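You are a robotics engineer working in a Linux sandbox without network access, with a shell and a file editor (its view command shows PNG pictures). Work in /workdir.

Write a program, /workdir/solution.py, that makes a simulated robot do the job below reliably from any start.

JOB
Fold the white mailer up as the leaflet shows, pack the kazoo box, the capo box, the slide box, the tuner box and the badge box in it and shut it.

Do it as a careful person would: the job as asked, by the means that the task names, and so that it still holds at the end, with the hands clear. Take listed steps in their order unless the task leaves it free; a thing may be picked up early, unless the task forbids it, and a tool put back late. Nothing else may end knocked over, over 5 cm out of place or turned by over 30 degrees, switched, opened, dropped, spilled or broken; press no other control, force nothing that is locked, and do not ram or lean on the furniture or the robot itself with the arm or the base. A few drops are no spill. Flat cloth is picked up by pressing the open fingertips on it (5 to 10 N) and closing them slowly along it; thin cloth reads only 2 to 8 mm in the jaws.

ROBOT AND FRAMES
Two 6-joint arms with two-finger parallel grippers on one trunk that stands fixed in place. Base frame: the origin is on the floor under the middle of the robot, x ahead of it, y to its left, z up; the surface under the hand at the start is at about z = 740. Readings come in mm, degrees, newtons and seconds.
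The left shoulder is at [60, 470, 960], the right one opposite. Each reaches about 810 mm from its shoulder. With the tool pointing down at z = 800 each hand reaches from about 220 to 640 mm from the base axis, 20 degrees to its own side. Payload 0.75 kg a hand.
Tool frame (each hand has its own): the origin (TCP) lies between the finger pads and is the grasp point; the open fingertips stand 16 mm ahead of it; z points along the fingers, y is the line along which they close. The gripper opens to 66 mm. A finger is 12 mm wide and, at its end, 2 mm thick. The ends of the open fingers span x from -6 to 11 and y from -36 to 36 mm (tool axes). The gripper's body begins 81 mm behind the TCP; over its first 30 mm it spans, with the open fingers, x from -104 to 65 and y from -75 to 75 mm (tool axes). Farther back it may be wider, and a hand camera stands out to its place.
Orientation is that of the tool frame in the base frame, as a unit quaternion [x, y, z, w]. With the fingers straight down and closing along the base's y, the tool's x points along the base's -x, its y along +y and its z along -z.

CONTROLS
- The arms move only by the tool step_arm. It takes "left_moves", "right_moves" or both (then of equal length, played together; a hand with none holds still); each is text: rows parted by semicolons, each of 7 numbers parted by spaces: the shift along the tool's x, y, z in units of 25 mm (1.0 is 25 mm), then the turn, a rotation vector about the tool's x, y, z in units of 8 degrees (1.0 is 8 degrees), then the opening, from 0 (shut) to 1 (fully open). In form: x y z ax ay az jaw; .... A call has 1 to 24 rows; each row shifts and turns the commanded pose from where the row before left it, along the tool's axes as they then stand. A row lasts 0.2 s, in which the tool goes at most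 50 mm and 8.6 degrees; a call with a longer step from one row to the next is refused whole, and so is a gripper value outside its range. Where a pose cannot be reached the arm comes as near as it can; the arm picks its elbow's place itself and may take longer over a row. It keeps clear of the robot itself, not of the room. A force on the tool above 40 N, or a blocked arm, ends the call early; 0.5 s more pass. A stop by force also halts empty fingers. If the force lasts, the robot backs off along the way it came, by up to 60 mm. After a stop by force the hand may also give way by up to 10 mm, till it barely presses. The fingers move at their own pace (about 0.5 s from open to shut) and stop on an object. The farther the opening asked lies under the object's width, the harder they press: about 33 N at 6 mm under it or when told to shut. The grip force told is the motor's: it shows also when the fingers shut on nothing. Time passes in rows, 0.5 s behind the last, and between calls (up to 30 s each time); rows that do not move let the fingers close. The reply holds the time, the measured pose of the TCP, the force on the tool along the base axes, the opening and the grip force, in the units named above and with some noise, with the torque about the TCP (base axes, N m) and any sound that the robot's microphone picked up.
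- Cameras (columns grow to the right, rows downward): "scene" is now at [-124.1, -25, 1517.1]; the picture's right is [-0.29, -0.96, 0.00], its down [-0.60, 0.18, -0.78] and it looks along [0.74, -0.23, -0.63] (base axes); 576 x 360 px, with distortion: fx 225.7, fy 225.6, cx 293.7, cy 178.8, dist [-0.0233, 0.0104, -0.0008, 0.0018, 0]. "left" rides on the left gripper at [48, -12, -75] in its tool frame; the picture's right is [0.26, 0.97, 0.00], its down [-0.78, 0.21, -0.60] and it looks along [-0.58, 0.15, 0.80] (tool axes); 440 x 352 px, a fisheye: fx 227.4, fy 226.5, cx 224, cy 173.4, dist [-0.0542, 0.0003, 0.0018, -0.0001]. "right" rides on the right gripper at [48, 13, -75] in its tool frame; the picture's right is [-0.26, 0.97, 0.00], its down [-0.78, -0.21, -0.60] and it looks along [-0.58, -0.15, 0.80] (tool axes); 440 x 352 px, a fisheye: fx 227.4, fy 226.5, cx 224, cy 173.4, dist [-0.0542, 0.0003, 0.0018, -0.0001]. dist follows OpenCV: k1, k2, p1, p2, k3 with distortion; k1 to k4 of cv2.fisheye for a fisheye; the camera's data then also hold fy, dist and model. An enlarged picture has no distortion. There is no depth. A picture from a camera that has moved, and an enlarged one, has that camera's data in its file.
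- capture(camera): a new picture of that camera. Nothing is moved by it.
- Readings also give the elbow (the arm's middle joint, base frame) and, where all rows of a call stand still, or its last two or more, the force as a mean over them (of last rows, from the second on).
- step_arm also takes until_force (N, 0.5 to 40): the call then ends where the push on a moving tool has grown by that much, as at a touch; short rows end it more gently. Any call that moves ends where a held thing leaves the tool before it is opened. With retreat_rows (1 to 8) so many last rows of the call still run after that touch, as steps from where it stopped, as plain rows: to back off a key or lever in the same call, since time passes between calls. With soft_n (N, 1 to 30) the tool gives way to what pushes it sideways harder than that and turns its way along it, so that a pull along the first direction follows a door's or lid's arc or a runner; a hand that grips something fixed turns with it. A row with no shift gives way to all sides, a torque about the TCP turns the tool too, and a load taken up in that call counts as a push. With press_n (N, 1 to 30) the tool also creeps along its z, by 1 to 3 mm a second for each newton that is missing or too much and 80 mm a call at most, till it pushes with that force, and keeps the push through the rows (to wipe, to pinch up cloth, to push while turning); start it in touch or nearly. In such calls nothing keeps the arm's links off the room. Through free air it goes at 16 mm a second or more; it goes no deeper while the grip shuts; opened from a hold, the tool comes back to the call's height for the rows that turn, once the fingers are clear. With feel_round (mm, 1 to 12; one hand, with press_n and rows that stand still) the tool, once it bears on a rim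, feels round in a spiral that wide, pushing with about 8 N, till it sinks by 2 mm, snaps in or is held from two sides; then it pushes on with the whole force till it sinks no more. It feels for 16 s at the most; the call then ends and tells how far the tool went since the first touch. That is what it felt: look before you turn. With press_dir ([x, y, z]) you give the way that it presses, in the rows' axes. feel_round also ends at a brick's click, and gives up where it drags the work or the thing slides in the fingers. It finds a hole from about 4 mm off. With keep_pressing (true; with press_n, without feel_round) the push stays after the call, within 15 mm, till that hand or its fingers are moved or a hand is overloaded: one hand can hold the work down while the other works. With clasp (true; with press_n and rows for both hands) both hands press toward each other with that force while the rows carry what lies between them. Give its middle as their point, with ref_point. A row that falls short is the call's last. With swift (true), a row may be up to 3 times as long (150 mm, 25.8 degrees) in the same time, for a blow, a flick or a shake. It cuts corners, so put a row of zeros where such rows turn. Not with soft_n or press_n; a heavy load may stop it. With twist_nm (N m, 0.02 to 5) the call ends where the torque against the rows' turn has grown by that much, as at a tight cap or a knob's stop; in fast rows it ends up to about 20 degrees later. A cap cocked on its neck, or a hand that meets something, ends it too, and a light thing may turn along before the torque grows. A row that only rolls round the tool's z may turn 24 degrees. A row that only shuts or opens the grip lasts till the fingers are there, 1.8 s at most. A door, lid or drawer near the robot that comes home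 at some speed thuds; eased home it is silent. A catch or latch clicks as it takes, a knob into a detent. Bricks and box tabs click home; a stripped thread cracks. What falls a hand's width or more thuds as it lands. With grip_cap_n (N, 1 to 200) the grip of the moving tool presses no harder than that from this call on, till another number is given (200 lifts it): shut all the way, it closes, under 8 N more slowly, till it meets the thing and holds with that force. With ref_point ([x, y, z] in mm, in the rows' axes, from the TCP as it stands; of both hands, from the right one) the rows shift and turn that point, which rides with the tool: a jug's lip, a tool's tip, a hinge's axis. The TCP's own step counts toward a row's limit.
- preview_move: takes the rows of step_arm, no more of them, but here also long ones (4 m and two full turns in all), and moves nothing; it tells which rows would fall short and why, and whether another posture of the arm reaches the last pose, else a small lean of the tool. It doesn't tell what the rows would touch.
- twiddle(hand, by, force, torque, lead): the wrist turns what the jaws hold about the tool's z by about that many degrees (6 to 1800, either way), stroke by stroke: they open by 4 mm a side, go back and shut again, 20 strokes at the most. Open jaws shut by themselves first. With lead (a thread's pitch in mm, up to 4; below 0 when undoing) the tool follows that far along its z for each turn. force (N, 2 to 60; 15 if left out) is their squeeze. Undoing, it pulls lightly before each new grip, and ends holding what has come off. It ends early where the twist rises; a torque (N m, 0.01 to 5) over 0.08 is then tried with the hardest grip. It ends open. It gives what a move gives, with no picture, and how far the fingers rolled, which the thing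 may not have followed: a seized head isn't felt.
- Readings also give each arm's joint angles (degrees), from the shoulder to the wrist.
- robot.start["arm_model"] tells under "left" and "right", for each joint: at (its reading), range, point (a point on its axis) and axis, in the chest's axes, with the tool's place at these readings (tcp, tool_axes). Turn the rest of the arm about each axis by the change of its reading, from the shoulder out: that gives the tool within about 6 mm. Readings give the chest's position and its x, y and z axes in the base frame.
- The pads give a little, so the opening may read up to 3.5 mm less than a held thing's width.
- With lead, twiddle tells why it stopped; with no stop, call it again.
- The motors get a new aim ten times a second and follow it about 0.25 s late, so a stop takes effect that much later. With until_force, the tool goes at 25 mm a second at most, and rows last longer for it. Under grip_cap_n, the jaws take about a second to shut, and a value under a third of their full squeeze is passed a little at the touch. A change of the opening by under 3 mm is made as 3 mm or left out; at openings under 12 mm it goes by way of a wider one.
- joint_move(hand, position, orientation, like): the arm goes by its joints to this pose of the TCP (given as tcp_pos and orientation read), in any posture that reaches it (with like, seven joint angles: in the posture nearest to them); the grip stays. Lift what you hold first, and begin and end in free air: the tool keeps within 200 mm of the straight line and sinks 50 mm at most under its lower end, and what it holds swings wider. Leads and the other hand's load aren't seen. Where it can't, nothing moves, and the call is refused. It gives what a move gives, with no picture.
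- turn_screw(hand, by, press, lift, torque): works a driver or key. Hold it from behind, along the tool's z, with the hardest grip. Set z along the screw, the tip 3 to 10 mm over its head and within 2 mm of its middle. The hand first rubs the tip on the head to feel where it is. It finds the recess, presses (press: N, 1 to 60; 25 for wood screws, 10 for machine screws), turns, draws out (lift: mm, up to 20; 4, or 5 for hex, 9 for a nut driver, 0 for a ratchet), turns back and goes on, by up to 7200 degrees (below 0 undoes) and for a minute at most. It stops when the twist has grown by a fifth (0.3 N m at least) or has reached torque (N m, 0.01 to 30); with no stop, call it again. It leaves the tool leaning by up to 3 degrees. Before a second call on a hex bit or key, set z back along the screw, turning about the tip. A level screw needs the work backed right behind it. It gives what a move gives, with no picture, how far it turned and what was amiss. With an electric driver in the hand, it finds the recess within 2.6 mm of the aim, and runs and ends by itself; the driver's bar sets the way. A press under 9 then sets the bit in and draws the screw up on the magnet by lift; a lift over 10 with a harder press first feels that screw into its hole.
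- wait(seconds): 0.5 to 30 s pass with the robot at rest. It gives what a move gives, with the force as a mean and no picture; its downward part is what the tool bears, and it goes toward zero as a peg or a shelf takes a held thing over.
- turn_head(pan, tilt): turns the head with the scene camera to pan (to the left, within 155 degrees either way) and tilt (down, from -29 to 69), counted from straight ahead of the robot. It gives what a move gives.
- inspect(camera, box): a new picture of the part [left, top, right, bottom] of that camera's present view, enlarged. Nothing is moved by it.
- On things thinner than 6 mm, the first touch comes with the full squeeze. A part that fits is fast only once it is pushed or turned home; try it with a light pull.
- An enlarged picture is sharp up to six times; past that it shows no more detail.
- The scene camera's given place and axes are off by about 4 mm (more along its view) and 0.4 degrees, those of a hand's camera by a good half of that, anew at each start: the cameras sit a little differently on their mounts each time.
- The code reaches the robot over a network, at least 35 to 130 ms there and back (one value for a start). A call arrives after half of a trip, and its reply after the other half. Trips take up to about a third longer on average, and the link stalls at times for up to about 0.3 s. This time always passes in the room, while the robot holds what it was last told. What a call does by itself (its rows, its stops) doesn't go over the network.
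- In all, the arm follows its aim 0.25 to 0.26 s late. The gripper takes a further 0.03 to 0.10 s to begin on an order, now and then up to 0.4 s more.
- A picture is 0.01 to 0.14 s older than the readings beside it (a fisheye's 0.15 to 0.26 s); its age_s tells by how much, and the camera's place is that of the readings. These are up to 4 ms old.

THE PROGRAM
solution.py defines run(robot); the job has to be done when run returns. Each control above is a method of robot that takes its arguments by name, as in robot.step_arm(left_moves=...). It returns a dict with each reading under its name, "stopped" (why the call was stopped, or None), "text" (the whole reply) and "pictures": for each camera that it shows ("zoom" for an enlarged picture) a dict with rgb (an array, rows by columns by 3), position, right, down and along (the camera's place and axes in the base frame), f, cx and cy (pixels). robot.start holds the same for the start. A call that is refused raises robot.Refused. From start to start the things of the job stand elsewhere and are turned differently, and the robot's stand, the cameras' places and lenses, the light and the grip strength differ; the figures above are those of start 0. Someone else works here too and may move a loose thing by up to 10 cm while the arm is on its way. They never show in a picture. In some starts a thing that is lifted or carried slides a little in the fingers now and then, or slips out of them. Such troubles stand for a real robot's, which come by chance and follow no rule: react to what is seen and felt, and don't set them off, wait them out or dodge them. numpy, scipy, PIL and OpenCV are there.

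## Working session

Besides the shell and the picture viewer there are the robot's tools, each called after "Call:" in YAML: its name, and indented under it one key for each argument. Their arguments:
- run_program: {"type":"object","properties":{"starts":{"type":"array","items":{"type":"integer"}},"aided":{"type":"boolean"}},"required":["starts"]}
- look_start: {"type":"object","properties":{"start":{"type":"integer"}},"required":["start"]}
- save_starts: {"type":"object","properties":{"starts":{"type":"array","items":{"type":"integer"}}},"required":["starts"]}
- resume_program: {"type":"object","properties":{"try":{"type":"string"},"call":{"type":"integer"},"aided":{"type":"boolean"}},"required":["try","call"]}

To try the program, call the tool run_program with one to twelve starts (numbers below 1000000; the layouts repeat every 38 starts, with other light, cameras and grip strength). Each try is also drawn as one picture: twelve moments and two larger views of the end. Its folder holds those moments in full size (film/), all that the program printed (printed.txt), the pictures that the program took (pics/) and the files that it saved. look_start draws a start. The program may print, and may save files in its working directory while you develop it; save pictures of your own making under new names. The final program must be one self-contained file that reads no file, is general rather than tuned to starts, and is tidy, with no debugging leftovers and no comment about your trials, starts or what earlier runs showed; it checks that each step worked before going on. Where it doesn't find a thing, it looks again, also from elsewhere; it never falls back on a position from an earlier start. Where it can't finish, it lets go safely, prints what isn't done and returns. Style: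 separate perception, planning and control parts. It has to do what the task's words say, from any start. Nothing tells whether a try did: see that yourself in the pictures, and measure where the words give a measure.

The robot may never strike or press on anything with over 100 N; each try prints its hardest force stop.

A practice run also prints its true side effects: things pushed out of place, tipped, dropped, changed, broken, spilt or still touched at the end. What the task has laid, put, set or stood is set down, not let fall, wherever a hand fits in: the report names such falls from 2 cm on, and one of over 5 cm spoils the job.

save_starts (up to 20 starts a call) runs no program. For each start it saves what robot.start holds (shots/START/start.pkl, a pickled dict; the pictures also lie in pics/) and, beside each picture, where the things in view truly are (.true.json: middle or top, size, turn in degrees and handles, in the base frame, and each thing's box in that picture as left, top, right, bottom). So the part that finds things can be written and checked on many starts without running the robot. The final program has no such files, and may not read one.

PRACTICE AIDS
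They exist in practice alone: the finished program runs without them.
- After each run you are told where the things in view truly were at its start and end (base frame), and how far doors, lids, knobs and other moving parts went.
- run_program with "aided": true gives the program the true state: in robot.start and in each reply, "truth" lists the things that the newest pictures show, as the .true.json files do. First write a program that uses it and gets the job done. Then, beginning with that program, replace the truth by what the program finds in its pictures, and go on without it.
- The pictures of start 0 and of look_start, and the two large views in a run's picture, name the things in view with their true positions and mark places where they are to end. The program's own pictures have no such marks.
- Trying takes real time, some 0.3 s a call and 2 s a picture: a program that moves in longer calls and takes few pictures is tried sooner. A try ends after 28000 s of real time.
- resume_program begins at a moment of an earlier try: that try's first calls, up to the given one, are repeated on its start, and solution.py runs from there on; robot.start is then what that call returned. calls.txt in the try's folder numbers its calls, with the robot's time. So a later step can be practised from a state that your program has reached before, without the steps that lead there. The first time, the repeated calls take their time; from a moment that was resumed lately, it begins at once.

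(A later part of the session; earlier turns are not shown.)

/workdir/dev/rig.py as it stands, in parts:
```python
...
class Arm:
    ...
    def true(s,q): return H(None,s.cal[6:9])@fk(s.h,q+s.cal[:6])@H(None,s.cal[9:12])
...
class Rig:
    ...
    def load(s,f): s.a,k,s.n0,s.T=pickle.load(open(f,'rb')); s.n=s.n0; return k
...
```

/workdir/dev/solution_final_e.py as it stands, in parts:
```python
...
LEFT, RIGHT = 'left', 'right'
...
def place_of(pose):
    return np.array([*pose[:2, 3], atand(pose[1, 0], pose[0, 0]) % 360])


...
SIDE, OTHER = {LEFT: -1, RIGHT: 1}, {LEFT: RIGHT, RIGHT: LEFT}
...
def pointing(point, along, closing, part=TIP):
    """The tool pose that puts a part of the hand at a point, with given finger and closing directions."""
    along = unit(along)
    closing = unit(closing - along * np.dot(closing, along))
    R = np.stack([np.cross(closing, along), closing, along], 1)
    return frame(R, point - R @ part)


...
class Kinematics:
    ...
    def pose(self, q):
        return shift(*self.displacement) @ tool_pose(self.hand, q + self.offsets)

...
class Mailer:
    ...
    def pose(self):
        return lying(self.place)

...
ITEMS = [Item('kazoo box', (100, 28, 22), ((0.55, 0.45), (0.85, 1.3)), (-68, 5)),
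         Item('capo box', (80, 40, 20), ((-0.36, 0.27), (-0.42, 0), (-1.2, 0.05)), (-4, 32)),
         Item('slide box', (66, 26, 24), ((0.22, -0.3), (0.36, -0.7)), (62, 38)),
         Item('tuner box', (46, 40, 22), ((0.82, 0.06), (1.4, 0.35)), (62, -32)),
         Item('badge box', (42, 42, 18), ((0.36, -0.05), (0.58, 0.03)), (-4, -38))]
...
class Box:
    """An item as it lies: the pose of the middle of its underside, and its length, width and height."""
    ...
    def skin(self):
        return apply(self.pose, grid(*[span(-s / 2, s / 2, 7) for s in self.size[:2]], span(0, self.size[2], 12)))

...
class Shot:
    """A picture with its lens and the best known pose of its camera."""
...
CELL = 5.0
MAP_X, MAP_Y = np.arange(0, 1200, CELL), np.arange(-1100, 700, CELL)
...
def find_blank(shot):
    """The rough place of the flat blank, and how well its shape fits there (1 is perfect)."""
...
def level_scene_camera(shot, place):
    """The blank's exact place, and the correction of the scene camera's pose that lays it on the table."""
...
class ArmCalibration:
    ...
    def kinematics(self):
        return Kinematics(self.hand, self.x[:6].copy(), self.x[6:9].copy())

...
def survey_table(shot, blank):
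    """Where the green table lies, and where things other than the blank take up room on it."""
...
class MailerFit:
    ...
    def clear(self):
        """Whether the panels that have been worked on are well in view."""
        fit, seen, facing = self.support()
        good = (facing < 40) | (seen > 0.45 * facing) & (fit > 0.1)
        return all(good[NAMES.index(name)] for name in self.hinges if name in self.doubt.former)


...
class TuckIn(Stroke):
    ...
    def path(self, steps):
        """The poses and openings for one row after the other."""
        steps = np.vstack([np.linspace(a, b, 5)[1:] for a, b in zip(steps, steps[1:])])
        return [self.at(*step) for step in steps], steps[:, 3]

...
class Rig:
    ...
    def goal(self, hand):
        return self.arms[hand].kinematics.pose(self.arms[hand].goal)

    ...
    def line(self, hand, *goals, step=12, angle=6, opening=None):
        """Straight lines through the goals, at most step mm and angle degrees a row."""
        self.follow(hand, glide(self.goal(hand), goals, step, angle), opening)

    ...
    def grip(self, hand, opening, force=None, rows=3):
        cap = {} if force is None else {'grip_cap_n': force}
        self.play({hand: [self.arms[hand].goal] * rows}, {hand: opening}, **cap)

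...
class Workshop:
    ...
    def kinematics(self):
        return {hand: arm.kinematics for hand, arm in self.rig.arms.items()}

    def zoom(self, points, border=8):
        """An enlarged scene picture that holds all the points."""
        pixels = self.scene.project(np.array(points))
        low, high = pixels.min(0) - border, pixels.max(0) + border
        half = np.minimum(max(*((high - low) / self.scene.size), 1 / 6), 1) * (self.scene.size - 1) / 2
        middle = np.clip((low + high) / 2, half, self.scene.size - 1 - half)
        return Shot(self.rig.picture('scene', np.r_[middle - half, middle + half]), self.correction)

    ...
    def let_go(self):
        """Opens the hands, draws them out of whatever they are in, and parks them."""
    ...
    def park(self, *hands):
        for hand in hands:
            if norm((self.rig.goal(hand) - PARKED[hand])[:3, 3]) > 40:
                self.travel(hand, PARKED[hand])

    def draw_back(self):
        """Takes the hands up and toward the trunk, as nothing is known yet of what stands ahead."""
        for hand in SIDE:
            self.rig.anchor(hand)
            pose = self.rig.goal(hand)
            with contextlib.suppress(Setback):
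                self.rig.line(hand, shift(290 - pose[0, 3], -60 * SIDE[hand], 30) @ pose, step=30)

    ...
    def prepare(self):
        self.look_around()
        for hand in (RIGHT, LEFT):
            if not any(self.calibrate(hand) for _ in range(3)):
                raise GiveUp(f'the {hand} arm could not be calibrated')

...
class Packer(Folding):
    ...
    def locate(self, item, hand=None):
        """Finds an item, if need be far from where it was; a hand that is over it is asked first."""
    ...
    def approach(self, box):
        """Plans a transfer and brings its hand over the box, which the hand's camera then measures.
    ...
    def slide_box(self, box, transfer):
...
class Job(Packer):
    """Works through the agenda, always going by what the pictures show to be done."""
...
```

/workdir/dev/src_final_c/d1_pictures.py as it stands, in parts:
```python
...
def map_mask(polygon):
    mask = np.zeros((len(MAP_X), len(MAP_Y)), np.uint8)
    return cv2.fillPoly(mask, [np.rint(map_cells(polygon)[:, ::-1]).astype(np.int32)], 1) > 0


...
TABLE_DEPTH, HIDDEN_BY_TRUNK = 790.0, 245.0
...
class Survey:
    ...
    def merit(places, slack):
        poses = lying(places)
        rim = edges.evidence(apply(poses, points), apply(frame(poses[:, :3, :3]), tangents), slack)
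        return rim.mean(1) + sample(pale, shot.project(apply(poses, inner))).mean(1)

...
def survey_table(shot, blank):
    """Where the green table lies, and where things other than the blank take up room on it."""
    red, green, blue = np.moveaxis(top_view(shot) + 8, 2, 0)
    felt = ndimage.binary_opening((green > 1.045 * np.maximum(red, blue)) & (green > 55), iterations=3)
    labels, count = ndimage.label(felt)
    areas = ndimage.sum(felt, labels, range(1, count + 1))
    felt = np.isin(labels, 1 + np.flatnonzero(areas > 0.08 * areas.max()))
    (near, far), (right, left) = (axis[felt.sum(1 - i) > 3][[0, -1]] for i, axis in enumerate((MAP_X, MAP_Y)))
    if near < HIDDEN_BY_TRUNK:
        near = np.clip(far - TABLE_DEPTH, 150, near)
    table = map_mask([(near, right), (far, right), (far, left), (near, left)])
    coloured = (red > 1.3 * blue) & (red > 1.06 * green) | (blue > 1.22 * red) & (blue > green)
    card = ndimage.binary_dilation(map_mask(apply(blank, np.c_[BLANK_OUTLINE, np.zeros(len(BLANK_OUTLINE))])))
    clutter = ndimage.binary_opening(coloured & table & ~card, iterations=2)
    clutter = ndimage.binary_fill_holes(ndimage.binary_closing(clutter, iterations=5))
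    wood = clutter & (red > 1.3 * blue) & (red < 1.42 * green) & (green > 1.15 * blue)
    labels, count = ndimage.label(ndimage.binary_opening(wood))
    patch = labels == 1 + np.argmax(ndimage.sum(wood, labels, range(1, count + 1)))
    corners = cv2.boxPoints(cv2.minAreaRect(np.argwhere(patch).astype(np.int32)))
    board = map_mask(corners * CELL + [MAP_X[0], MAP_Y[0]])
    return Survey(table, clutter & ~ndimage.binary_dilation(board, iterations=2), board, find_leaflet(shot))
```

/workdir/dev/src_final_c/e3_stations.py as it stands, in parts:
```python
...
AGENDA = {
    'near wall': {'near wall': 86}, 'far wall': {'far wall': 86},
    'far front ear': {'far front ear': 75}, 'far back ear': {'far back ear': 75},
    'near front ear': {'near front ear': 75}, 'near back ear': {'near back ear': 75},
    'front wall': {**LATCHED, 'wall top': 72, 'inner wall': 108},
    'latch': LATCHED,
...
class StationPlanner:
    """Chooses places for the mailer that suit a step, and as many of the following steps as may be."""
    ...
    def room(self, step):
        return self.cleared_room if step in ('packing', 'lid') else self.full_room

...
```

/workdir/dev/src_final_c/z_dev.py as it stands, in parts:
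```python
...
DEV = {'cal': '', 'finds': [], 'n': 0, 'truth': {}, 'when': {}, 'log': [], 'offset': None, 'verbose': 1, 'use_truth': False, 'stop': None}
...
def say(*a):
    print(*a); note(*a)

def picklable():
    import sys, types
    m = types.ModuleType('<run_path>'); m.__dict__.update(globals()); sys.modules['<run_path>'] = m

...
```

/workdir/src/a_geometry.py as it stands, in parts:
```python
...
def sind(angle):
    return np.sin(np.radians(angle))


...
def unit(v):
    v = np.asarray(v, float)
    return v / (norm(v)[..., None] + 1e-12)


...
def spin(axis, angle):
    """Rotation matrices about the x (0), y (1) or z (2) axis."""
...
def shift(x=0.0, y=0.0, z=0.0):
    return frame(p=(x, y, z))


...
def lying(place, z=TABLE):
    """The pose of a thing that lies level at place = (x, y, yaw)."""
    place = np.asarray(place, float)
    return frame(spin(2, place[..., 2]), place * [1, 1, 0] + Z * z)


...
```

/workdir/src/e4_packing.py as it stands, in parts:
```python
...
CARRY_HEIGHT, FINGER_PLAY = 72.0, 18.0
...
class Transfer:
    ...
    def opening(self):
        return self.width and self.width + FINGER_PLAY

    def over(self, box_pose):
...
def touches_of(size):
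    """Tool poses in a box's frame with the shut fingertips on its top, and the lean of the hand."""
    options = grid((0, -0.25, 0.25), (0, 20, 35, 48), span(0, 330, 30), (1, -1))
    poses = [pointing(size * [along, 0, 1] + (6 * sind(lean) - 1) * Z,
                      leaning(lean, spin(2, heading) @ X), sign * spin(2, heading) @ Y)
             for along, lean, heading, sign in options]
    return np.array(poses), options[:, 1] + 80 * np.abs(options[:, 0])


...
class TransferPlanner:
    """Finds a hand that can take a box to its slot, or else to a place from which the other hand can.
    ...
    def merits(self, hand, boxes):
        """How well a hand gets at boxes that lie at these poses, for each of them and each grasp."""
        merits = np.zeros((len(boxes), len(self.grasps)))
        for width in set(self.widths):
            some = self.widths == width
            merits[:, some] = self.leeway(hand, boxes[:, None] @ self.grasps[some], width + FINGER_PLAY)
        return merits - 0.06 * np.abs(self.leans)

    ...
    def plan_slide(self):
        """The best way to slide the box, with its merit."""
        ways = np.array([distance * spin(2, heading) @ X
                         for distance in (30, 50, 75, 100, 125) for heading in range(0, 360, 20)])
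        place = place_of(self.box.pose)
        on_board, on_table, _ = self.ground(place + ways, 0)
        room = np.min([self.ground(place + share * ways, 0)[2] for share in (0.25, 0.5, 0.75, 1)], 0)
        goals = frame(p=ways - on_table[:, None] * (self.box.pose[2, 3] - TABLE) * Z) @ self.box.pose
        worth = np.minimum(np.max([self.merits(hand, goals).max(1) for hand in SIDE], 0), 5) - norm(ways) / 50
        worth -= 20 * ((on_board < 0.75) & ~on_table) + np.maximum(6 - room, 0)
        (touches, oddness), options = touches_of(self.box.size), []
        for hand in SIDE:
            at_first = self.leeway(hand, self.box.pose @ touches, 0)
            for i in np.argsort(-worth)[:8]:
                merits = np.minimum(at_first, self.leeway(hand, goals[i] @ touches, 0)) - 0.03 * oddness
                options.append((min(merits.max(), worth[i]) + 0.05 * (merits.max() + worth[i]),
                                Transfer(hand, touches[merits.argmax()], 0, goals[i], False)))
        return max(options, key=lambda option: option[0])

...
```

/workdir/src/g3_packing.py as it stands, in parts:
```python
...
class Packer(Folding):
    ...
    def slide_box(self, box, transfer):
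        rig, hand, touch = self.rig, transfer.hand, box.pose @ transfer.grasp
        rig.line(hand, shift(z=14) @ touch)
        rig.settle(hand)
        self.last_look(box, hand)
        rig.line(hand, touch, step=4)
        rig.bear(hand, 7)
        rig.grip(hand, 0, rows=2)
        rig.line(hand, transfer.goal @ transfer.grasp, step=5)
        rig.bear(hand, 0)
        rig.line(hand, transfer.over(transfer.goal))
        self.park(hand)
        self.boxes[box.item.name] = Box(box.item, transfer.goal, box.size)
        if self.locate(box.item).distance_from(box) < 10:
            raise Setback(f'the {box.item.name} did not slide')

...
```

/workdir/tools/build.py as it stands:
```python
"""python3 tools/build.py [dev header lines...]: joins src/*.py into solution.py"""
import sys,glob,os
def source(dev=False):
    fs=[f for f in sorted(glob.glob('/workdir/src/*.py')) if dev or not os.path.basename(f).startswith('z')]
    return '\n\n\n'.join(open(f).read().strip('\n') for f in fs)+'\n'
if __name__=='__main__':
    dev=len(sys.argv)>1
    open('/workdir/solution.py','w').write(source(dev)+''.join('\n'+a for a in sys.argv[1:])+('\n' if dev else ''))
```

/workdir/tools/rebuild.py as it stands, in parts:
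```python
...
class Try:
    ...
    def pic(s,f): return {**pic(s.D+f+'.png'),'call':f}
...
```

Call:
run_program:
  starts: [196,44,152]
  aided: true

```text
start 196: the program ran to its end; ended at 325 s after 236 calls; force stops 0; side effects: none; picture: runs/146_start196/film.png
truly, at the start (base frame, mm): white mailer middle [302.0, -416.0, 741.0], turned 156.0 degrees; kazoo box middle [217.0, 66.0, 760.0], turned 102.0 degrees; white mailer inside top [301.0, -418.0, 743.0], turned 156.0 degrees; capo box middle [289.0, 77.0, 759.0], turned 95.0 degrees; slide box middle [361.0, 88.0, 761.0], turned 104.0 degrees; tuner box middle [444.0, 56.0, 760.0], turned 96.0 degrees; badge box middle [430.0, 143.0, 758.0], turned 103.0 degrees; mailer leaflet middle [619.0, -315.0, 873.0], turned -74.0 degrees; order board middle [333.0, 84.0, 744.0], turned 99.0 degrees; white mailer left front ear middle [471.0, -363.0, 741.0], turned to -0.0 degrees (shut 90.0, open 0.0); white mailer left side middle [423.0, -471.0, 741.0], turned to 0.0 degrees (shut 90.0, open 0.0); white mailer front wall middle [350.0, -308.0, 741.0], turned to -0.0 degrees (shut 90.0, open 0.0); white mailer wall top middle [362.0, -281.0, 741.0], turned to -0.0 degrees (shut 90.0, open 0.0); white mailer inner wall middle [374.0, -254.0, 741.0], turned to 0.0 degrees (shut 90.0, open 0.0); white mailer left back ear middle [375.0, -578.0, 741.0], turned to 0.0 degrees (shut 90.0, open 0.0); orange cloth middle [607.0, 144.0, 757.0], its own corners [[582.0, 241.0, 741.0], [616.0, 168.0, 741.0], [694.0, 56.0, 741.0], [521.0, 135.0, 741.0]], 29% lying open
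truly, at the end (base frame, mm): white mailer middle [302.0, -416.0, 741.0], turned 156.0 degrees; kazoo box middle [244.0, 54.0, 763.0], turned 87.0 degrees; white mailer inside top [301.0, -418.0, 743.0], turned 156.0 degrees; capo box middle [289.0, 76.0, 759.0], turned 95.0 degrees; slide box middle [361.0, 88.0, 761.0], turned 104.0 degrees; tuner box middle [444.0, 56.0, 760.0], turned 96.0 degrees; badge box middle [430.0, 143.0, 758.0], turned 103.0 degrees; white mailer back wall middle [253.0, -524.0, 741.0], turned to -0.0 degrees (shut 90.0, open 0.0); white mailer left back ear middle [375.0, -578.0, 741.0], turned to 0.0 degrees (shut 90.0, open 0.0); white mailer lid middle [207.0, -628.0, 741.0], turned to -0.0 degrees (shut 90.0, open 0.0); white mailer left side middle [423.0, -471.0, 741.0], turned to 0.0 degrees (shut 90.0, open 0.0); white mailer left lid wing middle [318.0, -681.0, 741.0], turned to 0.0 degrees (shut 90.0, open 0.0); white mailer right side middle [180.0, -362.0, 741.0], turned to 0.0 degrees (shut 90.0, open 0.0); white mailer right lid wing middle [94.0, -581.0, 741.0], turned to 0.0 degrees (shut 90.0, open 0.0); white mailer front wall middle [350.0, -308.0, 741.0], turned to -0.0 degrees (shut 90.0, open 0.0); white mailer lid flap middle [163.0, -727.0, 741.0], turned to 0.0 degrees (shut 90.0, open 0.0)
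truly, parts that move: white mailer left front ear turns from 90 (shut) to 0 (open) degrees: -0 at the start, -0 to -0 on the way, -0 at the end; white mailer left side turns from 90 (shut) to 0 (open) degrees: 0 at the start, 0 to 0 on the way, 0 at the end; white mailer front wall turns from 90 (shut) to 0 (open) degrees: -0 at the start, -0 to -0 on the way, -0 at the end; white mailer wall top turns from 90 (shut) to 0 (open) degrees: -0 at the start, -0 to -0 on the way, -0 at the end; white mailer inner wall turns from 90 (shut) to 0 (open) degrees: 0 at the start, 0 to 0 on the way, 0 at the end; white mailer left back ear turns from 90 (shut) to 0 (open) degrees: 0 at the start, 0 to 0 on the way, 0 at the end; white mailer back wall turns from 90 (shut) to 0 (open) degrees: -0 at the start, -0 to -0 on the way, -0 at the end; white mailer right side turns from 90 (shut) to 0 (open) degrees: 0 at the start, 0 to 0 on the way, 0 at the end
seen [212.6  60.6 101.4] 749.0 true [217.  66. 760. 102.   0.] width 0
A left z axis [-0.56, -0.11, -0.82] y axis [-0.2, 0.98, 0.0] way [ 38.4 -35.3   0. ]
    over [212.4  59.7 788.1] goal [212.6  60.6 787.4] [-4.  3. -3.]
    touch [213.7  59.  773. ] goal [212.6  60.6 773.4] [-4.  8.  6.]
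    bear [213.9  58.4 772.7] goal [212.6  60.6 773.4] [ 1. -1. 10.]
    slid [251.2  30.4 765.8] goal [251.   25.3 773.4] [-8.  9.  2.]
    true [213.  63. 760.  97.   0.]
seen [206.6  57.7  95.4] 749.0 true [213.  63. 760.  97.   0.] width 0
10 right z axis [-0.52, 0.24, -0.82] y axis [0.42, 0.91, -0.0] way [ 55.1 -51.9  -9. ]
    over [210.   35.2 790.2] goal [209.   32.8 787.4] [ 1.  4. -5.]
    touch [209.9  34.  774.7] goal [209.   32.8 773.4] [ -7. -12.   2.]
    rise -0.2359061084031282 11.0
    bear [210.9  34.8 773.2] goal [209.   32.8 773.2] [1. 2. 9.]
    slid [263.7 -25.3 758. ] goal [264.9 -19.  764.2] [-3. -4.  2.]
    true [223.  58. 760.  91.   0.]
seen [219.6  52.6  90.9] 749.0 true [223.  58. 760.  91.   0.] width 0
A left z axis [-0.49, -0.29, -0.82] y axis [-0.51, 0.86, 0.0] way [ 57.5 -48.2   0. ]
    over [219.7  52.  787.3] goal [219.6  52.6 787.4] [ 2. -4.  3.]
    touch [218.8  53.4 773.1] goal [219.6  52.6 773.4] [-5.  7.  7.]
    bear [218.9  53.  772.8] goal [219.6  52.6 773.4] [-0.  0.  9.]
    slid [275.1   9.  766.7] goal [277.    4.4 773.4] [-8.  9.  2.]
    true [221.  56. 760.  89.   0.]
seen [217.6  50.1  89.1] 749.0 true [221.  56. 760.  89.   0.] width 0
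14 left z axis [-0.5, -0.28, -0.82] y axis [-0.49, 0.87, 0.0] way [ 71.  -25.2   0. ]
    over [217.7  24.6 788.4] goal [217.2  25.1 787.4] [ 2. -2.  2.]
    touch [216.9  26.7 773.1] goal [217.2  25.1 773.4] [-3.  6.  6.]
    rise -0.760892937096628 10.638217957410163
    bear [216.9  25.8 772.7] goal [217.2  25.1 772.7] [ 5. -3. 14.]
    slid [286.7   5.8 761.2] goal [288.2  -0.  772.7] [-9. 10.  3.]
    true [244.  54. 763.  87.  90.]
The mailer is folded, packed and shut.
The tabs of the front wall were pressed, but not heard to click home.

start 44: the program ran to its end; ended at 313 s after 213 calls; force stops 0; side effects: none; picture: runs/146_start44/film.png
truly, at the start (base frame, mm): white mailer middle [302.0, -416.0, 741.0], turned 156.0 degrees; kazoo box middle [217.0, 66.0, 760.0], turned 102.0 degrees; white mailer inside top [301.0, -418.0, 743.0], turned 156.0 degrees; capo box middle [289.0, 77.0, 759.0], turned 95.0 degrees; slide box middle [361.0, 88.0, 761.0], turned 104.0 degrees; tuner box middle [444.0, 56.0, 760.0], turned 96.0 degrees; badge box middle [430.0, 143.0, 758.0], turned 103.0 degrees; order board middle [333.0, 84.0, 744.0], turned 99.0 degrees; mailer leaflet middle [619.0, -315.0, 873.0], turned -74.0 degrees; white mailer left front ear middle [471.0, -363.0, 741.0], turned to -0.0 degrees (shut 90.0, open 0.0); white mailer front wall middle [350.0, -308.0, 741.0], turned to -0.0 degrees (shut 90.0, open 0.0); white mailer wall top middle [362.0, -281.0, 741.0], turned to -0.0 degrees (shut 90.0, open 0.0); white mailer inner wall middle [374.0, -254.0, 741.0], turned to 0.0 degrees (shut 90.0, open 0.0); white mailer left side middle [423.0, -471.0, 741.0], turned to 0.0 degrees (shut 90.0, open 0.0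); orange cloth middle [607.0, 144.0, 757.0], its own corners [[582.0, 242.0, 741.0], [616.0, 168.0, 741.0], [694.0, 56.0, 741.0], [521.0, 135.0, 741.0]], 29% lying open; white mailer right front ear middle [228.0, -255.0, 741.0], turned to -0.0 degrees (shut 90.0, open 0.0)
truly, at the end (base frame, mm): white mailer middle [302.0, -416.0, 741.0], turned 156.0 degrees; kazoo box middle [266.0, -71.0, 751.0], turned 100.0 degrees; white mailer inside top [301.0, -418.0, 743.0], turned 156.0 degrees; capo box middle [290.0, 77.0, 759.0], turned 96.0 degrees; slide box middle [361.0, 88.0, 761.0], turned 104.0 degrees; tuner box middle [444.0, 56.0, 760.0], turned 96.0 degrees; badge box middle [430.0, 143.0, 758.0], turned 103.0 degrees; white mailer back wall middle [254.0, -524.0, 741.0], turned to -0.0 degrees (shut 90.0, open 0.0); white mailer left back ear middle [375.0, -578.0, 741.0], turned to 0.0 degrees (shut 90.0, open 0.0); white mailer lid middle [207.0, -628.0, 741.0], turned to -0.0 degrees (shut 90.0, open 0.0); white mailer left lid wing middle [318.0, -681.0, 741.0], turned to 0.0 degrees (shut 90.0, open 0.0); white mailer left side middle [423.0, -471.0, 741.0], turned to 0.0 degrees (shut 90.0, open 0.0); white mailer right lid wing middle [94.0, -581.0, 741.0], turned to 0.0 degrees (shut 90.0, open 0.0); white mailer right side middle [180.0, -362.0, 741.0], turned to 0.0 degrees (shut 90.0, open 0.0); white mailer lid flap middle [163.0, -727.0, 741.0], turned to 0.0 degrees (shut 90.0, open 0.0); white mailer front wall middle [350.0, -308.0, 741.0], turned to -0.0 degrees (shut 90.0, open 0.0)
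truly, parts that move: white mailer left front ear turns from 90 (shut) to 0 (open) degrees: -0 at the start, -0 to -0 on the way, -0 at the end; white mailer front wall turns from 90 (shut) to 0 (open) degrees: -0 at the start, -0 to -0 on the way, -0 at the end; white mailer wall top turns from 90 (shut) to 0 (open) degrees: -0 at the start, -0 to -0 on the way, -0 at the end; white mailer inner wall turns from 90 (shut) to 0 (open) degrees: 0 at the start, 0 to 0 on the way, 0 at the end; white mailer left side turns from 90 (shut) to 0 (open) degrees: 0 at the start, 0 to 0 on the way, 0 at the end; white mailer right front ear turns from 90 (shut) to 0 (open) degrees: -0 at the start, -0 to -0 on the way, -0 at the end; white mailer right side turns from 90 (shut) to 0 (open) degrees: 0 at the start, 0 to 0 on the way, 0 at the end; white mailer back wall turns from 90 (shut) to 0 (open) degrees: -0 at the start, -0 to -0 on the way, -0 at the end
seen [208.1  66.1 102.3] 749.0 true [217.  66. 760. 102.   0.] width 0
A left z axis [-0.55, -0.5, -0.67] y axis [0.67, -0.74, -0.0] way [ 57.1 -50.5   0. ]
    over [211.2  44.2 784.9] goal [213.5  41.7 788.5] [-4.  4.  3.]
    touch [213.7  40.8 775.9] goal [213.5  41.7 774.5] [-5.  7.  5.]
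    bear [215.3  40.  775.7] goal [213.5  41.7 774.5] [-4.  3. 10.]
    slid [268.8  -3.7 765. ] goal [270.5  -8.8 774.5] [-7.  8.  4.]
    true [217.  66. 760. 102.   0.]
seen [208.1  65.6 102.3] 749.0 true [217.  66. 760. 102.   0.] width 0
10 left z axis [-0.56, -0.12, -0.82] y axis [-0.21, 0.98, 0.0] way [ 58.  -47.7   0. ]
    over [207.6  65.1 787.2] goal [208.1  65.6 787.4] [ 2. -3.  3.]
    touch [207.3  66.4 773.8] goal [208.1  65.6 773.4] [-2.  3.  4.]
    rise -0.15272300594699573 7.050683384300965
    bear [207.7  66.3 773.3] goal [208.1  65.6 773.3] [-4.  4.  8.]
    slid [264.9  23.3 767.6] goal [266.1  17.9 773.3] [-9. 11.  1.]
    true [247.  32. 760. 100.   0.]
seen [236.   33.5  99. ] 749.0 true [247.  32. 760. 100.   0.] width 0
A right z axis [-0.32, 0.12, -0.94] y axis [0.36, 0.93, -0.0] way [  24.7 -123.9   -9. ]
    over [235.5  33.7 785.4] goal [236.   33.5 786.1] [ -6. -10.   1.]
    touch [235.4  33.1 771.4] goal [236.   33.5 772.1] [1. 2. 3.]
    bear [235.4  33.2 770.8] goal [236.   33.5 772.1] [ 1.  0. 10.]
    slid [259.1 -89.7 762.4] goal [260.7 -90.4 763.1] [ 5. 10.  1.]
    true [266. -71. 751. 100.   0.]
seen [255.4 -72.  100.5] 740.0 true [266. -71. 751. 100.   0.] width 28.0
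The mailer is folded, packed and shut.
The tabs of the front wall were pressed, but not heard to click home.

start 152: the program ran to its end; ended at 221 s after 124 calls; force stops 0; side effects: none; picture: runs/146_start152/film.png
truly, at the start (base frame, mm): white mailer middle [492.0, -301.0, 741.0], turned -165.0 degrees; kazoo box middle [610.0, 35.0, 760.0], turned -129.0 degrees; white mailer inside top [492.0, -303.0, 743.0], turned -165.0 degrees; capo box middle [556.0, 84.0, 759.0], turned -136.0 degrees; slide box middle [501.0, 133.0, 761.0], turned -127.0 degrees; tuner box middle [473.0, 217.0, 760.0], turned -135.0 degrees; badge box middle [414.0, 151.0, 758.0], turned -128.0 degrees; white mailer right front ear middle [333.0, -222.0, 741.0], turned to -0.0 degrees (shut 90.0, open 0.0); order board middle [522.0, 114.0, 744.0], turned -132.0 degrees; white mailer front wall middle [461.0, -187.0, 741.0], turned to -0.0 degrees (shut 90.0, open 0.0); white mailer wall top middle [453.0, -158.0, 741.0], turned to -0.0 degrees (shut 90.0, open 0.0); white mailer inner wall middle [446.0, -130.0, 741.0], turned to -0.0 degrees (shut 90.0, open 0.0); white mailer right side middle [363.0, -335.0, 741.0], turned to 0.0 degrees (shut 90.0, open 0.0); white mailer left front ear middle [590.0, -153.0, 741.0], turned to -0.0 degrees (shut 90.0, open 0.0); white mailer right back ear middle [393.0, -449.0, 741.0], turned to 0.0 degrees (shut 90.0, open 0.0); white mailer left side middle [620.0, -267.0, 741.0], turned to 0.0 degrees (shut 90.0, open 0.0)
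truly, at the end (base frame, mm): white mailer middle [492.0, -301.0, 741.0], turned -165.0 degrees; kazoo box middle [610.0, 35.0, 760.0], turned -129.0 degrees; white mailer inside top [492.0, -303.0, 743.0], turned -165.0 degrees; capo box middle [556.0, 84.0, 759.0], turned -136.0 degrees; slide box middle [501.0, 133.0, 761.0], turned -127.0 degrees; tuner box middle [473.0, 217.0, 760.0], turned -135.0 degrees; badge box middle [414.0, 151.0, 758.0], turned -128.0 degrees; white mailer right back ear middle [393.0, -449.0, 741.0], turned to 0.0 degrees (shut 90.0, open 0.0); white mailer right lid wing middle [433.0, -560.0, 741.0], turned to 0.0 degrees (shut 90.0, open 0.0); white mailer right side middle [363.0, -335.0, 741.0], turned to 0.0 degrees (shut 90.0, open 0.0); white mailer lid middle [551.0, -525.0, 741.0], turned to 0.0 degrees (shut 90.0, open 0.0); white mailer back wall middle [522.0, -415.0, 741.0], turned to -0.0 degrees (shut 90.0, open 0.0); white mailer lid flap middle [579.0, -630.0, 741.0], turned to 0.0 degrees (shut 90.0, open 0.0)
truly, parts that move: white mailer right front ear turns from 90 (shut) to 0 (open) degrees: -0 at the start, -0 to -0 on the way, -0 at the end; white mailer front wall turns from 90 (shut) to 0 (open) degrees: -0 at the start, -0 to -0 on the way, -0 at the end; white mailer wall top turns from 90 (shut) to 0 (open) degrees: -0 at the start, -0 to -0 on the way, -0 at the end; white mailer inner wall turns from 90 (shut) to 0 (open) degrees: -0 at the start, -0 to -0 on the way, -0 at the end; white mailer right side turns from 90 (shut) to 0 (open) degrees: 0 at the start, 0 to 0 on the way, 0 at the end; white mailer left front ear turns from 90 (shut) to 0 (open) degrees: -0 at the start, -0 to -0 on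 the way, -0 at the end; white mailer right back ear turns from 90 (shut) to 0 (open) degrees: 0 at the start, 0 to 0 on the way, 0 at the end; white mailer left side turns from 90 (shut) to 0 (open) degrees: 0 at the start, 0 to 0 on the way, 0 at the end
seen [606.1  40.4  51.3] 749.0 true [ 610.   35.  760. -129.    0.] width 28.0
The mailer is folded, packed and shut.
The tabs of the front wall were pressed, but not heard to click home.
```

```bash
cd /workdir; grep -n "HIDDEN_BY_TRUNK\|^CELL\|^MAP_X\|BOARD_HEIGHT =" src/*.py | cut -c1-200; grep -n "def leaning" -A5 src/*.py | cut -c1-170; grep -n "def pointing" -A8 src/*.py | cut -c1-170; grep -n "^ITEMS" -A7 src/*.py | cut -c1-170; grep -n "def travel" -A22 src/g1_job.py | cut -c1-150; python3 - <<'EOF'
import json,glob
for s in (0,6,21):
    T=json.load(open(glob.glob(f'/workdir/shots/{s}/pics/000_scene.true.json')[0]))
    T=T if isinstance(T,list) else T.get('things',T)
    for t in T:
        if 'board' in t['name']: print(s,{k:t[k] for k in t if k!='box'})
EOF
cd tools; export OMP_NUM_THREADS=1 PYTHONPATH=$PYTHONPATH:.; cat > /tmp/b.py <<'EOF'
from rebuild import *
import pickle
for r in ('145_start196','144_start179','145_start160','145_start159','144_start151'):
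    D=f'/workdir/runs/{r}/pics/'; fs=sorted((os.path.basename(f)[:-4] for f in glob.glob(D+'*.png')),key=lambda f:int(f.split('_')[0])); fs=[f for f in fs if not f.startswith('000')]
    P=lambda f:pic(D+f+'.png')
    place,_=find_blank(Shot(P(fs[0]))); place,corr,_=level_scene_camera(Shot(P(fs[1])),place)
    s=survey_table(Shot(P(fs[2]),corr),Mailer(place).pose)
    c,wh,a=cv2.minAreaRect(np.argwhere(s.board).astype(np.int32)); print(r,np.array(c)*CELL+[MAP_X[0],MAP_Y[0]],np.array(wh)*CELL,a,'nearest x',MAP_X[s.board.any(1)][0])
EOF
timeout 200 python3 /tmp/b.py
```

```text
src/c_mailer.py:173:BOARD_HEIGHT = 9.0
src/d1_pictures.py:105:CELL = 5.0
src/d1_pictures.py:106:MAP_X, MAP_Y = np.arange(0, 1200, CELL), np.arange(-1100, 700, CELL)
src/d1_pictures.py:259:TABLE_DEPTH, HIDDEN_BY_TRUNK = 790.0, 245.0
src/d1_pictures.py:307:    if near < HIDDEN_BY_TRUNK:
src/e2_strokes.py:9:def leaning(angle, toward):
src/e2_strokes.py-10-    """A finger direction that is turned from straight down toward a level direction."""
src/e2_strokes.py-11-    return toward * sind(angle) - Z * cosd(angle)
src/e2_strokes.py-12-
src/e2_strokes.py-13-
src/e2_strokes.py-14-class Stroke:
src/b_arms.py:98:def pointing(point, along, closing, part=TIP):
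src/b_arms.py-99-    """The tool pose that puts a part of the hand at a point, with given finger and closing directions."""
src/b_arms.py-100-    along = unit(along)
src/b_arms.py-101-    closing = unit(closing - along * np.dot(closing, along))
src/b_arms.py-102-    R = np.stack([np.cross(closing, along), closing, along], 1)
src/b_arms.py-103-    return frame(R, point - R @ part)
src/b_arms.py-104-
src/b_arms.py-105-
src/b_arms.py-106-def fingertip(side, opening):
src/c_mailer.py:145:ITEMS = [Item('kazoo box', (100, 28, 22), ((0.55, 0.45), (0.85, 1.3)), (-68, 5)),
src/c_mailer.py-146-         Item('capo box', (80, 40, 20), ((-0.36, 0.27), (-0.42, 0), (-1.2, 0.05)), (-4, 32)),
src/c_mailer.py-147-         Item('slide box', (66, 26, 24), ((0.22, -0.3), (0.36, -0.7)), (62, 38)),
src/c_mailer.py-148-         Item('tuner box', (46, 40, 22), ((0.82, 0.06), (1.4, 0.35)), (62, -32)),
src/c_mailer.py-149-         Item('badge box', (42, 42, 18), ((0.36, -0.05), (0.58, 0.03)), (-4, -38))]
src/c_mailer.py-150-
src/c_mailer.py-151-
src/c_mailer.py-152-@dataclass
35:    def travel(self, hand, pose, opening=None, load=0):
36-        """Takes a hand through free air to a pose; load is how far what it holds stands out."""
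37-        arm = self.rig.arms[hand]
38-        goal = arm.kinematics.joints(pose)
39-        if joint_leeway(goal) < -5:
40-            raise Setback(f'the {hand} hand cannot reach its next pose')
41-        width = max(self.rig.opening(hand), opening or 0)
42-        path = plan_travel(arm.kinematics, self.room, arm.goal, goal, width, self.obstacles(hand), load)
43-        arm.trim, arm.push = np.zeros(6), np.zeros(3)
44-        self.rig.play({hand: path}, None if opening is None else {hand: opening})
45-
46-    def reach(self, hand, pose, opening):
47-        """Travels to a pose over the mailer, and after a long way makes sure that it still lies there."""
48-        distance, before = norm((self.rig.goal(hand) - pose)[:3, 3]), self.mailer.pose
49-        self.travel(hand, pose, opening)
50-        if distance > 80:
51-            self.look()
52-            drift = self.mailer.pose @ inverse(before)
53-            if norm((drift @ pose - pose)[:3, 3]) > 4 or norm(turn_vector(drift)) > 2:
54-                raise Setback('the mailer has been moved')
55-
56-    def let_go(self):
57-        """Opens the hands, draws them out of whatever they are in, and parks them."""
0 {'name': 'order board', 'centre': [522.0, 114.0, 744.0], 'size': [170.0, 300.0, 9.0], 'yaw': -132.0, 'tilt': 0, 'foot_top_z': [740.0, 749.0]}
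6 {'name': 'order board', 'centre': [333.0, 84.0, 744.0], 'size': [170.0, 300.0, 9.0], 'yaw': 99.0, 'tilt': 0, 'foot_top_z': [740.0, 749.0]}
21 {'name': 'order board', 'centre': [412.0, 84.0, 744.0], 'size': [170.0, 300.0, 9.0], 'yaw': 6.0, 'tilt': 0, 'foot_top_z': [740.0, 749.0]}
145_start196 [347.5  80. ] [299.2 181.7] 8.746161460876465 nearest x 190.0
144_start179 [357.5  10. ] [181.8 314. ] 73.0091781616211 nearest x 185.0
145_start160 [367.1 281.9] [310.8 177.4] 12.094757080078125 nearest x 200.0
145_start159 [417.5  67.5] [318.8 181.6] 7.352379322052002 nearest x 250.0
144_start151 [418.9 120. ] [315.2 176.5] 15.94539737701416 nearest x 245.0
```

```bash
cd /workdir; python3 - <<'EOF'
def sub(p,a,b):
    s=open(p).read(); assert s.count(a)==1,(p,a); open(p,'w').write(s.replace(a,b))
sub('src/d1_pictures.py','''    board = map_mask(corners * CELL + [MAP_X[0], MAP_Y[0]])
''','''    board = map_mask(corners * CELL + [MAP_X[0], MAP_Y[0]])
    board |= ndimage.binary_dilation(board, np.ones((9, 1))) & (MAP_X < HIDDEN_BY_TRUNK)[:, None]
''')
sub('src/e4_packing.py','''    poses = [pointing(size * [along, 0, 1] + (6 * sind(lean) - 1) * Z,
''','''    poses = [pointing(size * [along, 0, 1] + (6 * sind(lean) - 1) * Z + 4 * np.sign(lean) * spin(2, heading) @ X,
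''')
sub('src/e4_packing.py','''        worth -= 20 * ((on_board < 0.75) & ~on_table) + np.maximum(6 - room, 0)
''','''        footing = (self.box.size[:2] / 2 - 0.7 * self.box.size[2] * np.abs(unit(ways) @ self.box.pose[:3, :2])).min(1)
        worth -= 20 * ((on_board < 0.75) & ~on_table) + np.maximum(6 - room, 0) + 1.5 * np.maximum(8 - footing, 0)
''')
sub('src/e4_packing.py','''        """The best way to slide the box, with its merit."""''','''        """The best way to slide the box, with its merit. A narrow box that is drawn crosswise tends to topple."""''')
sub('src/e4_packing.py','''        return self.width and self.width + FINGER_PLAY
''','''        """The fingers' opening over the box, at which the camera sees it between them."""
        return (self.width or 36) + FINGER_PLAY
''')
sub('src/g3_packing.py','''        rig.line(hand, shift(z=14) @ touch)
''','''        rig.grip(hand, 0)
        rig.line(hand, shift(z=14) @ touch)
''')
EOF
grep -n "\.opening\b" src/g3_packing.py src/e4_packing.py src/e3_stations.py; grep -n "def unit" -A3 src/a_geometry.py; cat tools/S.py | head -20; cd tools; export OMP_NUM_THREADS=1 PYTHONPATH=$PYTHONPATH:.; cat > /tmp/p.py <<'EOF'
from rebuild import *
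t=Try('145_start196')
arms={h:t.cal[h].kinematics for h in SIDE}
pl=StationPlanner(arms,t.survey); room=pl.room('packing')
A=dict(t.blank.angles)
for k,v in AGENDA.items():
    if k!='lid': A.update(v)
ps=[(289,77,95),(361,88,104),(444,56,96),(430,143,103)]
others=[Box(i,lying([p],749.)[0],np.array(i.size,float)) for i,p in zip(ITEMS[1:],ps)]
for mp in ((330,-250,178),(400,-230,160)):
  m=Mailer(np.array(mp,float),A)
  for bp in ((208,66,102),(212,60,101),(209,53,101),(217,66,102),(220,45,91)):
    b=Box(ITEMS[0],lying([bp],749.)[0],np.array(ITEMS[0].size,float))
    P=TransferPlanner(arms,room,t.survey,m,b,others,[])
    e=max(P.merits(h,b.pose[None]).max() for h in SIDE); mer,s=P.plan_slide()
    print(mp,bp,'grasp %.1f slide %.1f'%(e,mer),s.hand,(s.goal-b.pose)[:3,3].round(),(b.pose@s.grasp)[:3,2].round(2).tolist(),'then %.1f'%max(P.merits(h,s.goal[None]).max() for h in SIDE))
EOF
timeout 250 python3 /tmp/p.py
```

```text
src/g3_packing.py:90:            self.travel(hand, transfer.over(box.pose), transfer.opening)
src/g3_packing.py:132:        if abs(self.rig.opening(transfer.hand) + 1 - transfer.width) > 8:
src/g3_packing.py:138:            self.travel(hand, transfer.over(box.pose), transfer.opening)
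src/g3_packing.py:175:        if rig.opening(hand) > 10:
57:def unit(v):
58-    v = np.asarray(v, float)
59-    return v / (norm(v)[..., None] + 1e-12)
60-
"""from S import *: everything in src, plus helpers"""
import sys,glob,os,pickle,json,time
for _f in sorted(glob.glob('/workdir/src/*.py')): exec(compile(open(_f).read(),_f,'exec'),globals())
from mont import mont
np.set_printoptions(suppress=True,linewidth=200,precision=1)
def start(s):
    d=pickle.load(open(f'/workdir/shots/{s}/start.pkl','rb')); T={}
    for c in ('left','right','scene'):
        for t in json.load(open(f'/workdir/shots/{s}/pics/000_{c}.true.json'))['things']: T[t['name']]=t
    return d,T
def pic(f):
    p=json.load(open(f[:-3]+'json')); p['rgb']=cv2.imread(f)[...,::-1].copy(); return p
def dots(im,uv,c=(0,0,255),k=1):
    for u in np.reshape(uv,(-1,2)):
        if np.isfinite(u).all() and abs(u).max()<1e4: cv2.circle(im,(int(round(((u[0]+.5)*k-.5)*8)),int(round(((u[1]+.5)*k-.5)*8))),5,c,-1,cv2.LINE_AA,3)
def show_survey(shot,place,sv,label):
    im=(255*(top_view(shot)/255)**.7).astype('u1')[...,::-1].copy()
    for m,c in ((sv.table,(255,255,0)),(sv.clutter,(0,0,255)),(sv.board,(255,0,0)),(map_mask(apply(lying(place),np.c_[BLANK_OUTLINE,np.zeros(len(BLANK_OUTLINE))])),(255,0,255))):
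        im[m&~ndimage.binary_erosion(m)]=c
    f=apply(lying(sv.leaflet),LEAFLET_FACE); o=shot.pose[:3,3]; f=o+(f-o)*((740-o[2])/(f[:,2:]-o[2]))
left 10 0.19 [ 0.4  0.4  0.5  0.2  3.3 -2.  14.  -2.3  4.2  1.8  1.7 -2.4  0.1  0.  -0.   0.3]
right 13 0.26 [ -1.3   0.2  -0.1   2.6  -0.8  -2.1 -10.5  -7.4   0.8   2.9  -0.1  -1.2   0.1   0.2   0.    0.3]
(330, -250, 178) (208, 66, 102) grasp -11.7 slide -0.9 left [ 38. -65.   0.] [-0.55, -0.5, -0.67] then 0.1
(330, -250, 178) (212, 60, 101) grasp -10.6 slide -4.2 left [ 38. -32.   0.] [-0.73, -0.14, -0.67] then 2.1
(330, -250, 178) (209, 53, 101) grasp -11.0 slide -6.2 left [ 38. -32.   0.] [-0.73, -0.14, -0.67] then 0.1
(330, -250, 178) (217, 66, 102) grasp -10.7 slide 3.7 left [ 38. -65.   0.] [-0.56, -0.12, -0.82] then 4.6
(330, -250, 178) (220, 45, 91) grasp -51.4 slide -3.8 left [50. 87.  0.] [-0.5, 0.28, -0.82] then 4.8
(400, -230, 160) (208, 66, 102) grasp -11.7 slide -0.9 left [ 38. -65.   0.] [-0.55, -0.5, -0.67] then 0.1
(400, -230, 160) (212, 60, 101) grasp -10.6 slide -4.2 left [ 38. -32.   0.] [-0.73, -0.14, -0.67] then 2.1
(400, -230, 160) (209, 53, 101) grasp -11.0 slide -6.2 left [ 38. -32.   0.] [-0.73, -0.14, -0.67] then 0.1
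(400, -230, 160) (217, 66, 102) grasp -10.7 slide 3.7 left [ 38. -65.   0.] [-0.56, -0.12, -0.82] then 4.6
(400, -230, 160) (220, 45, 91) grasp -51.4 slide -3.8 left [50. 87.  0.] [-0.5, 0.28, -0.82] then 4.8
```

```bash
cd /workdir; python3 - <<'EOF'
def sub(p,a,b):
    s=open(p).read(); assert s.count(a)==1,(p,a); open(p,'w').write(s.replace(a,b))
sub('src/e4_packing.py','''                         for distance in (30, 50, 75, 100, 125) for heading in range(0, 360, 20)])''','''                         for distance in (30, 45, 60, 75, 100, 125, 150) for heading in range(0, 360, 10)])''')
sub('src/e4_packing.py','''np.argsort(-worth)[:8]''','''np.argsort(-worth)[:20]''')
EOF
cd tools; export OMP_NUM_THREADS=1 PYTHONPATH=$PYTHONPATH:.; sed -i 's/for mp in ((330,-250,178),(400,-230,160))/for mp in ((330,-250,178),(370,-200,178))/' /tmp/p.py; time timeout 250 python3 /tmp/p.py
```

```text
left 10 0.19 [ 0.4  0.4  0.5  0.2  3.3 -2.  14.  -2.3  4.2  1.8  1.7 -2.4  0.1  0.  -0.   0.3]
right 13 0.26 [ -1.3   0.2  -0.1   2.6  -0.8  -2.1 -10.5  -7.4   0.8   2.9  -0.1  -1.2   0.1   0.2   0.    0.3]
(330, -250, 178) (208, 66, 102) grasp -11.7 slide 2.2 left [ 48. -57.   0.] [-0.55, -0.5, -0.67] then 5.2
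(330, -250, 178) (212, 60, 101) grasp -10.6 slide 2.5 left [  51. -141.   -9.] [-0.56, -0.49, -0.67] then 5.8
(330, -250, 178) (209, 53, 101) grasp -11.0 slide 2.5 right [  75. -130.   -9.] [-0.54, 0.19, -0.82] then 12.0
(330, -250, 178) (217, 66, 102) grasp -10.7 slide 3.7 left [ 38. -65.   0.] [-0.56, -0.12, -0.82] then 4.6
(330, -250, 178) (220, 45, 91) grasp -51.4 slide 2.5 right [  51. -141.   -9.] [-0.5, 0.28, -0.82] then 6.5
(370, -200, 178) (208, 66, 102) grasp -11.7 slide -1.0 left [ 48. -57.   0.] [-0.55, -0.5, -0.67] then 1.9
(370, -200, 178) (212, 60, 101) grasp -10.6 slide 0.3 left [ 48. -57.   0.] [-0.56, -0.49, -0.67] then 3.5
(370, -200, 178) (209, 53, 101) grasp -11.0 slide -3.9 left [  75. -130.   -9.] [-0.56, -0.49, -0.67] then 12.0
(370, -200, 178) (217, 66, 102) grasp -10.7 slide 2.3 left [ 39. -46.   0.] [-0.56, -0.12, -0.82] then 4.7
(370, -200, 178) (220, 45, 91) grasp -51.4 slide -3.8 left [50. 87.  0.] [-0.5, 0.28, -0.82] then 4.8
real	0m16.112s
user	0m15.222s
sys	0m0.940s
```

```bash
cd /workdir; cat > src/zzz_slide.py <<'EOF'
def slide_test(rounds):
    def true_box(w, name):
        w.zoom(w.boxes[name].skin(), 25)
        t = DEV['truth'][name]; return np.r_[t['centre'], t['yaw'], t['tilt']]
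    def go(robot):
        picklable(); w = Job(robot)
        w.draw_back(); w.prepare(); w.planner = StationPlanner(w.kinematics(), w.survey); w.room = w.planner.room('packing')
        for _ in range(rounds):
            try:
                w.park(LEFT, RIGHT)
                boxes = [w.locate(item) for item in ITEMS]
                box, t = w.approach(boxes[0])
                say('seen', place_of(box.pose), box.pose[2, 3], 'true', true_box(w, box.item.name), 'width', t.width, '@', DEV['n'])
                if t.width: break
                touch = box.pose @ t.grasp
                say('  ', t.hand, touch[:3, 2].round(2).tolist(), 'way', (t.goal - box.pose)[:3, 3])
                w.failed_grasps.append((t.hand, touch)); w.slide_box(box, t); w.failed_grasps.clear()
            except Setback as e:
                say('Setback', e); w.let_go()
        w.let_go(); say('slide test only')
    globals()['run'] = go
EOF
python3 tools/build.py "slide_test(5)"
```

```text
(no output)
```

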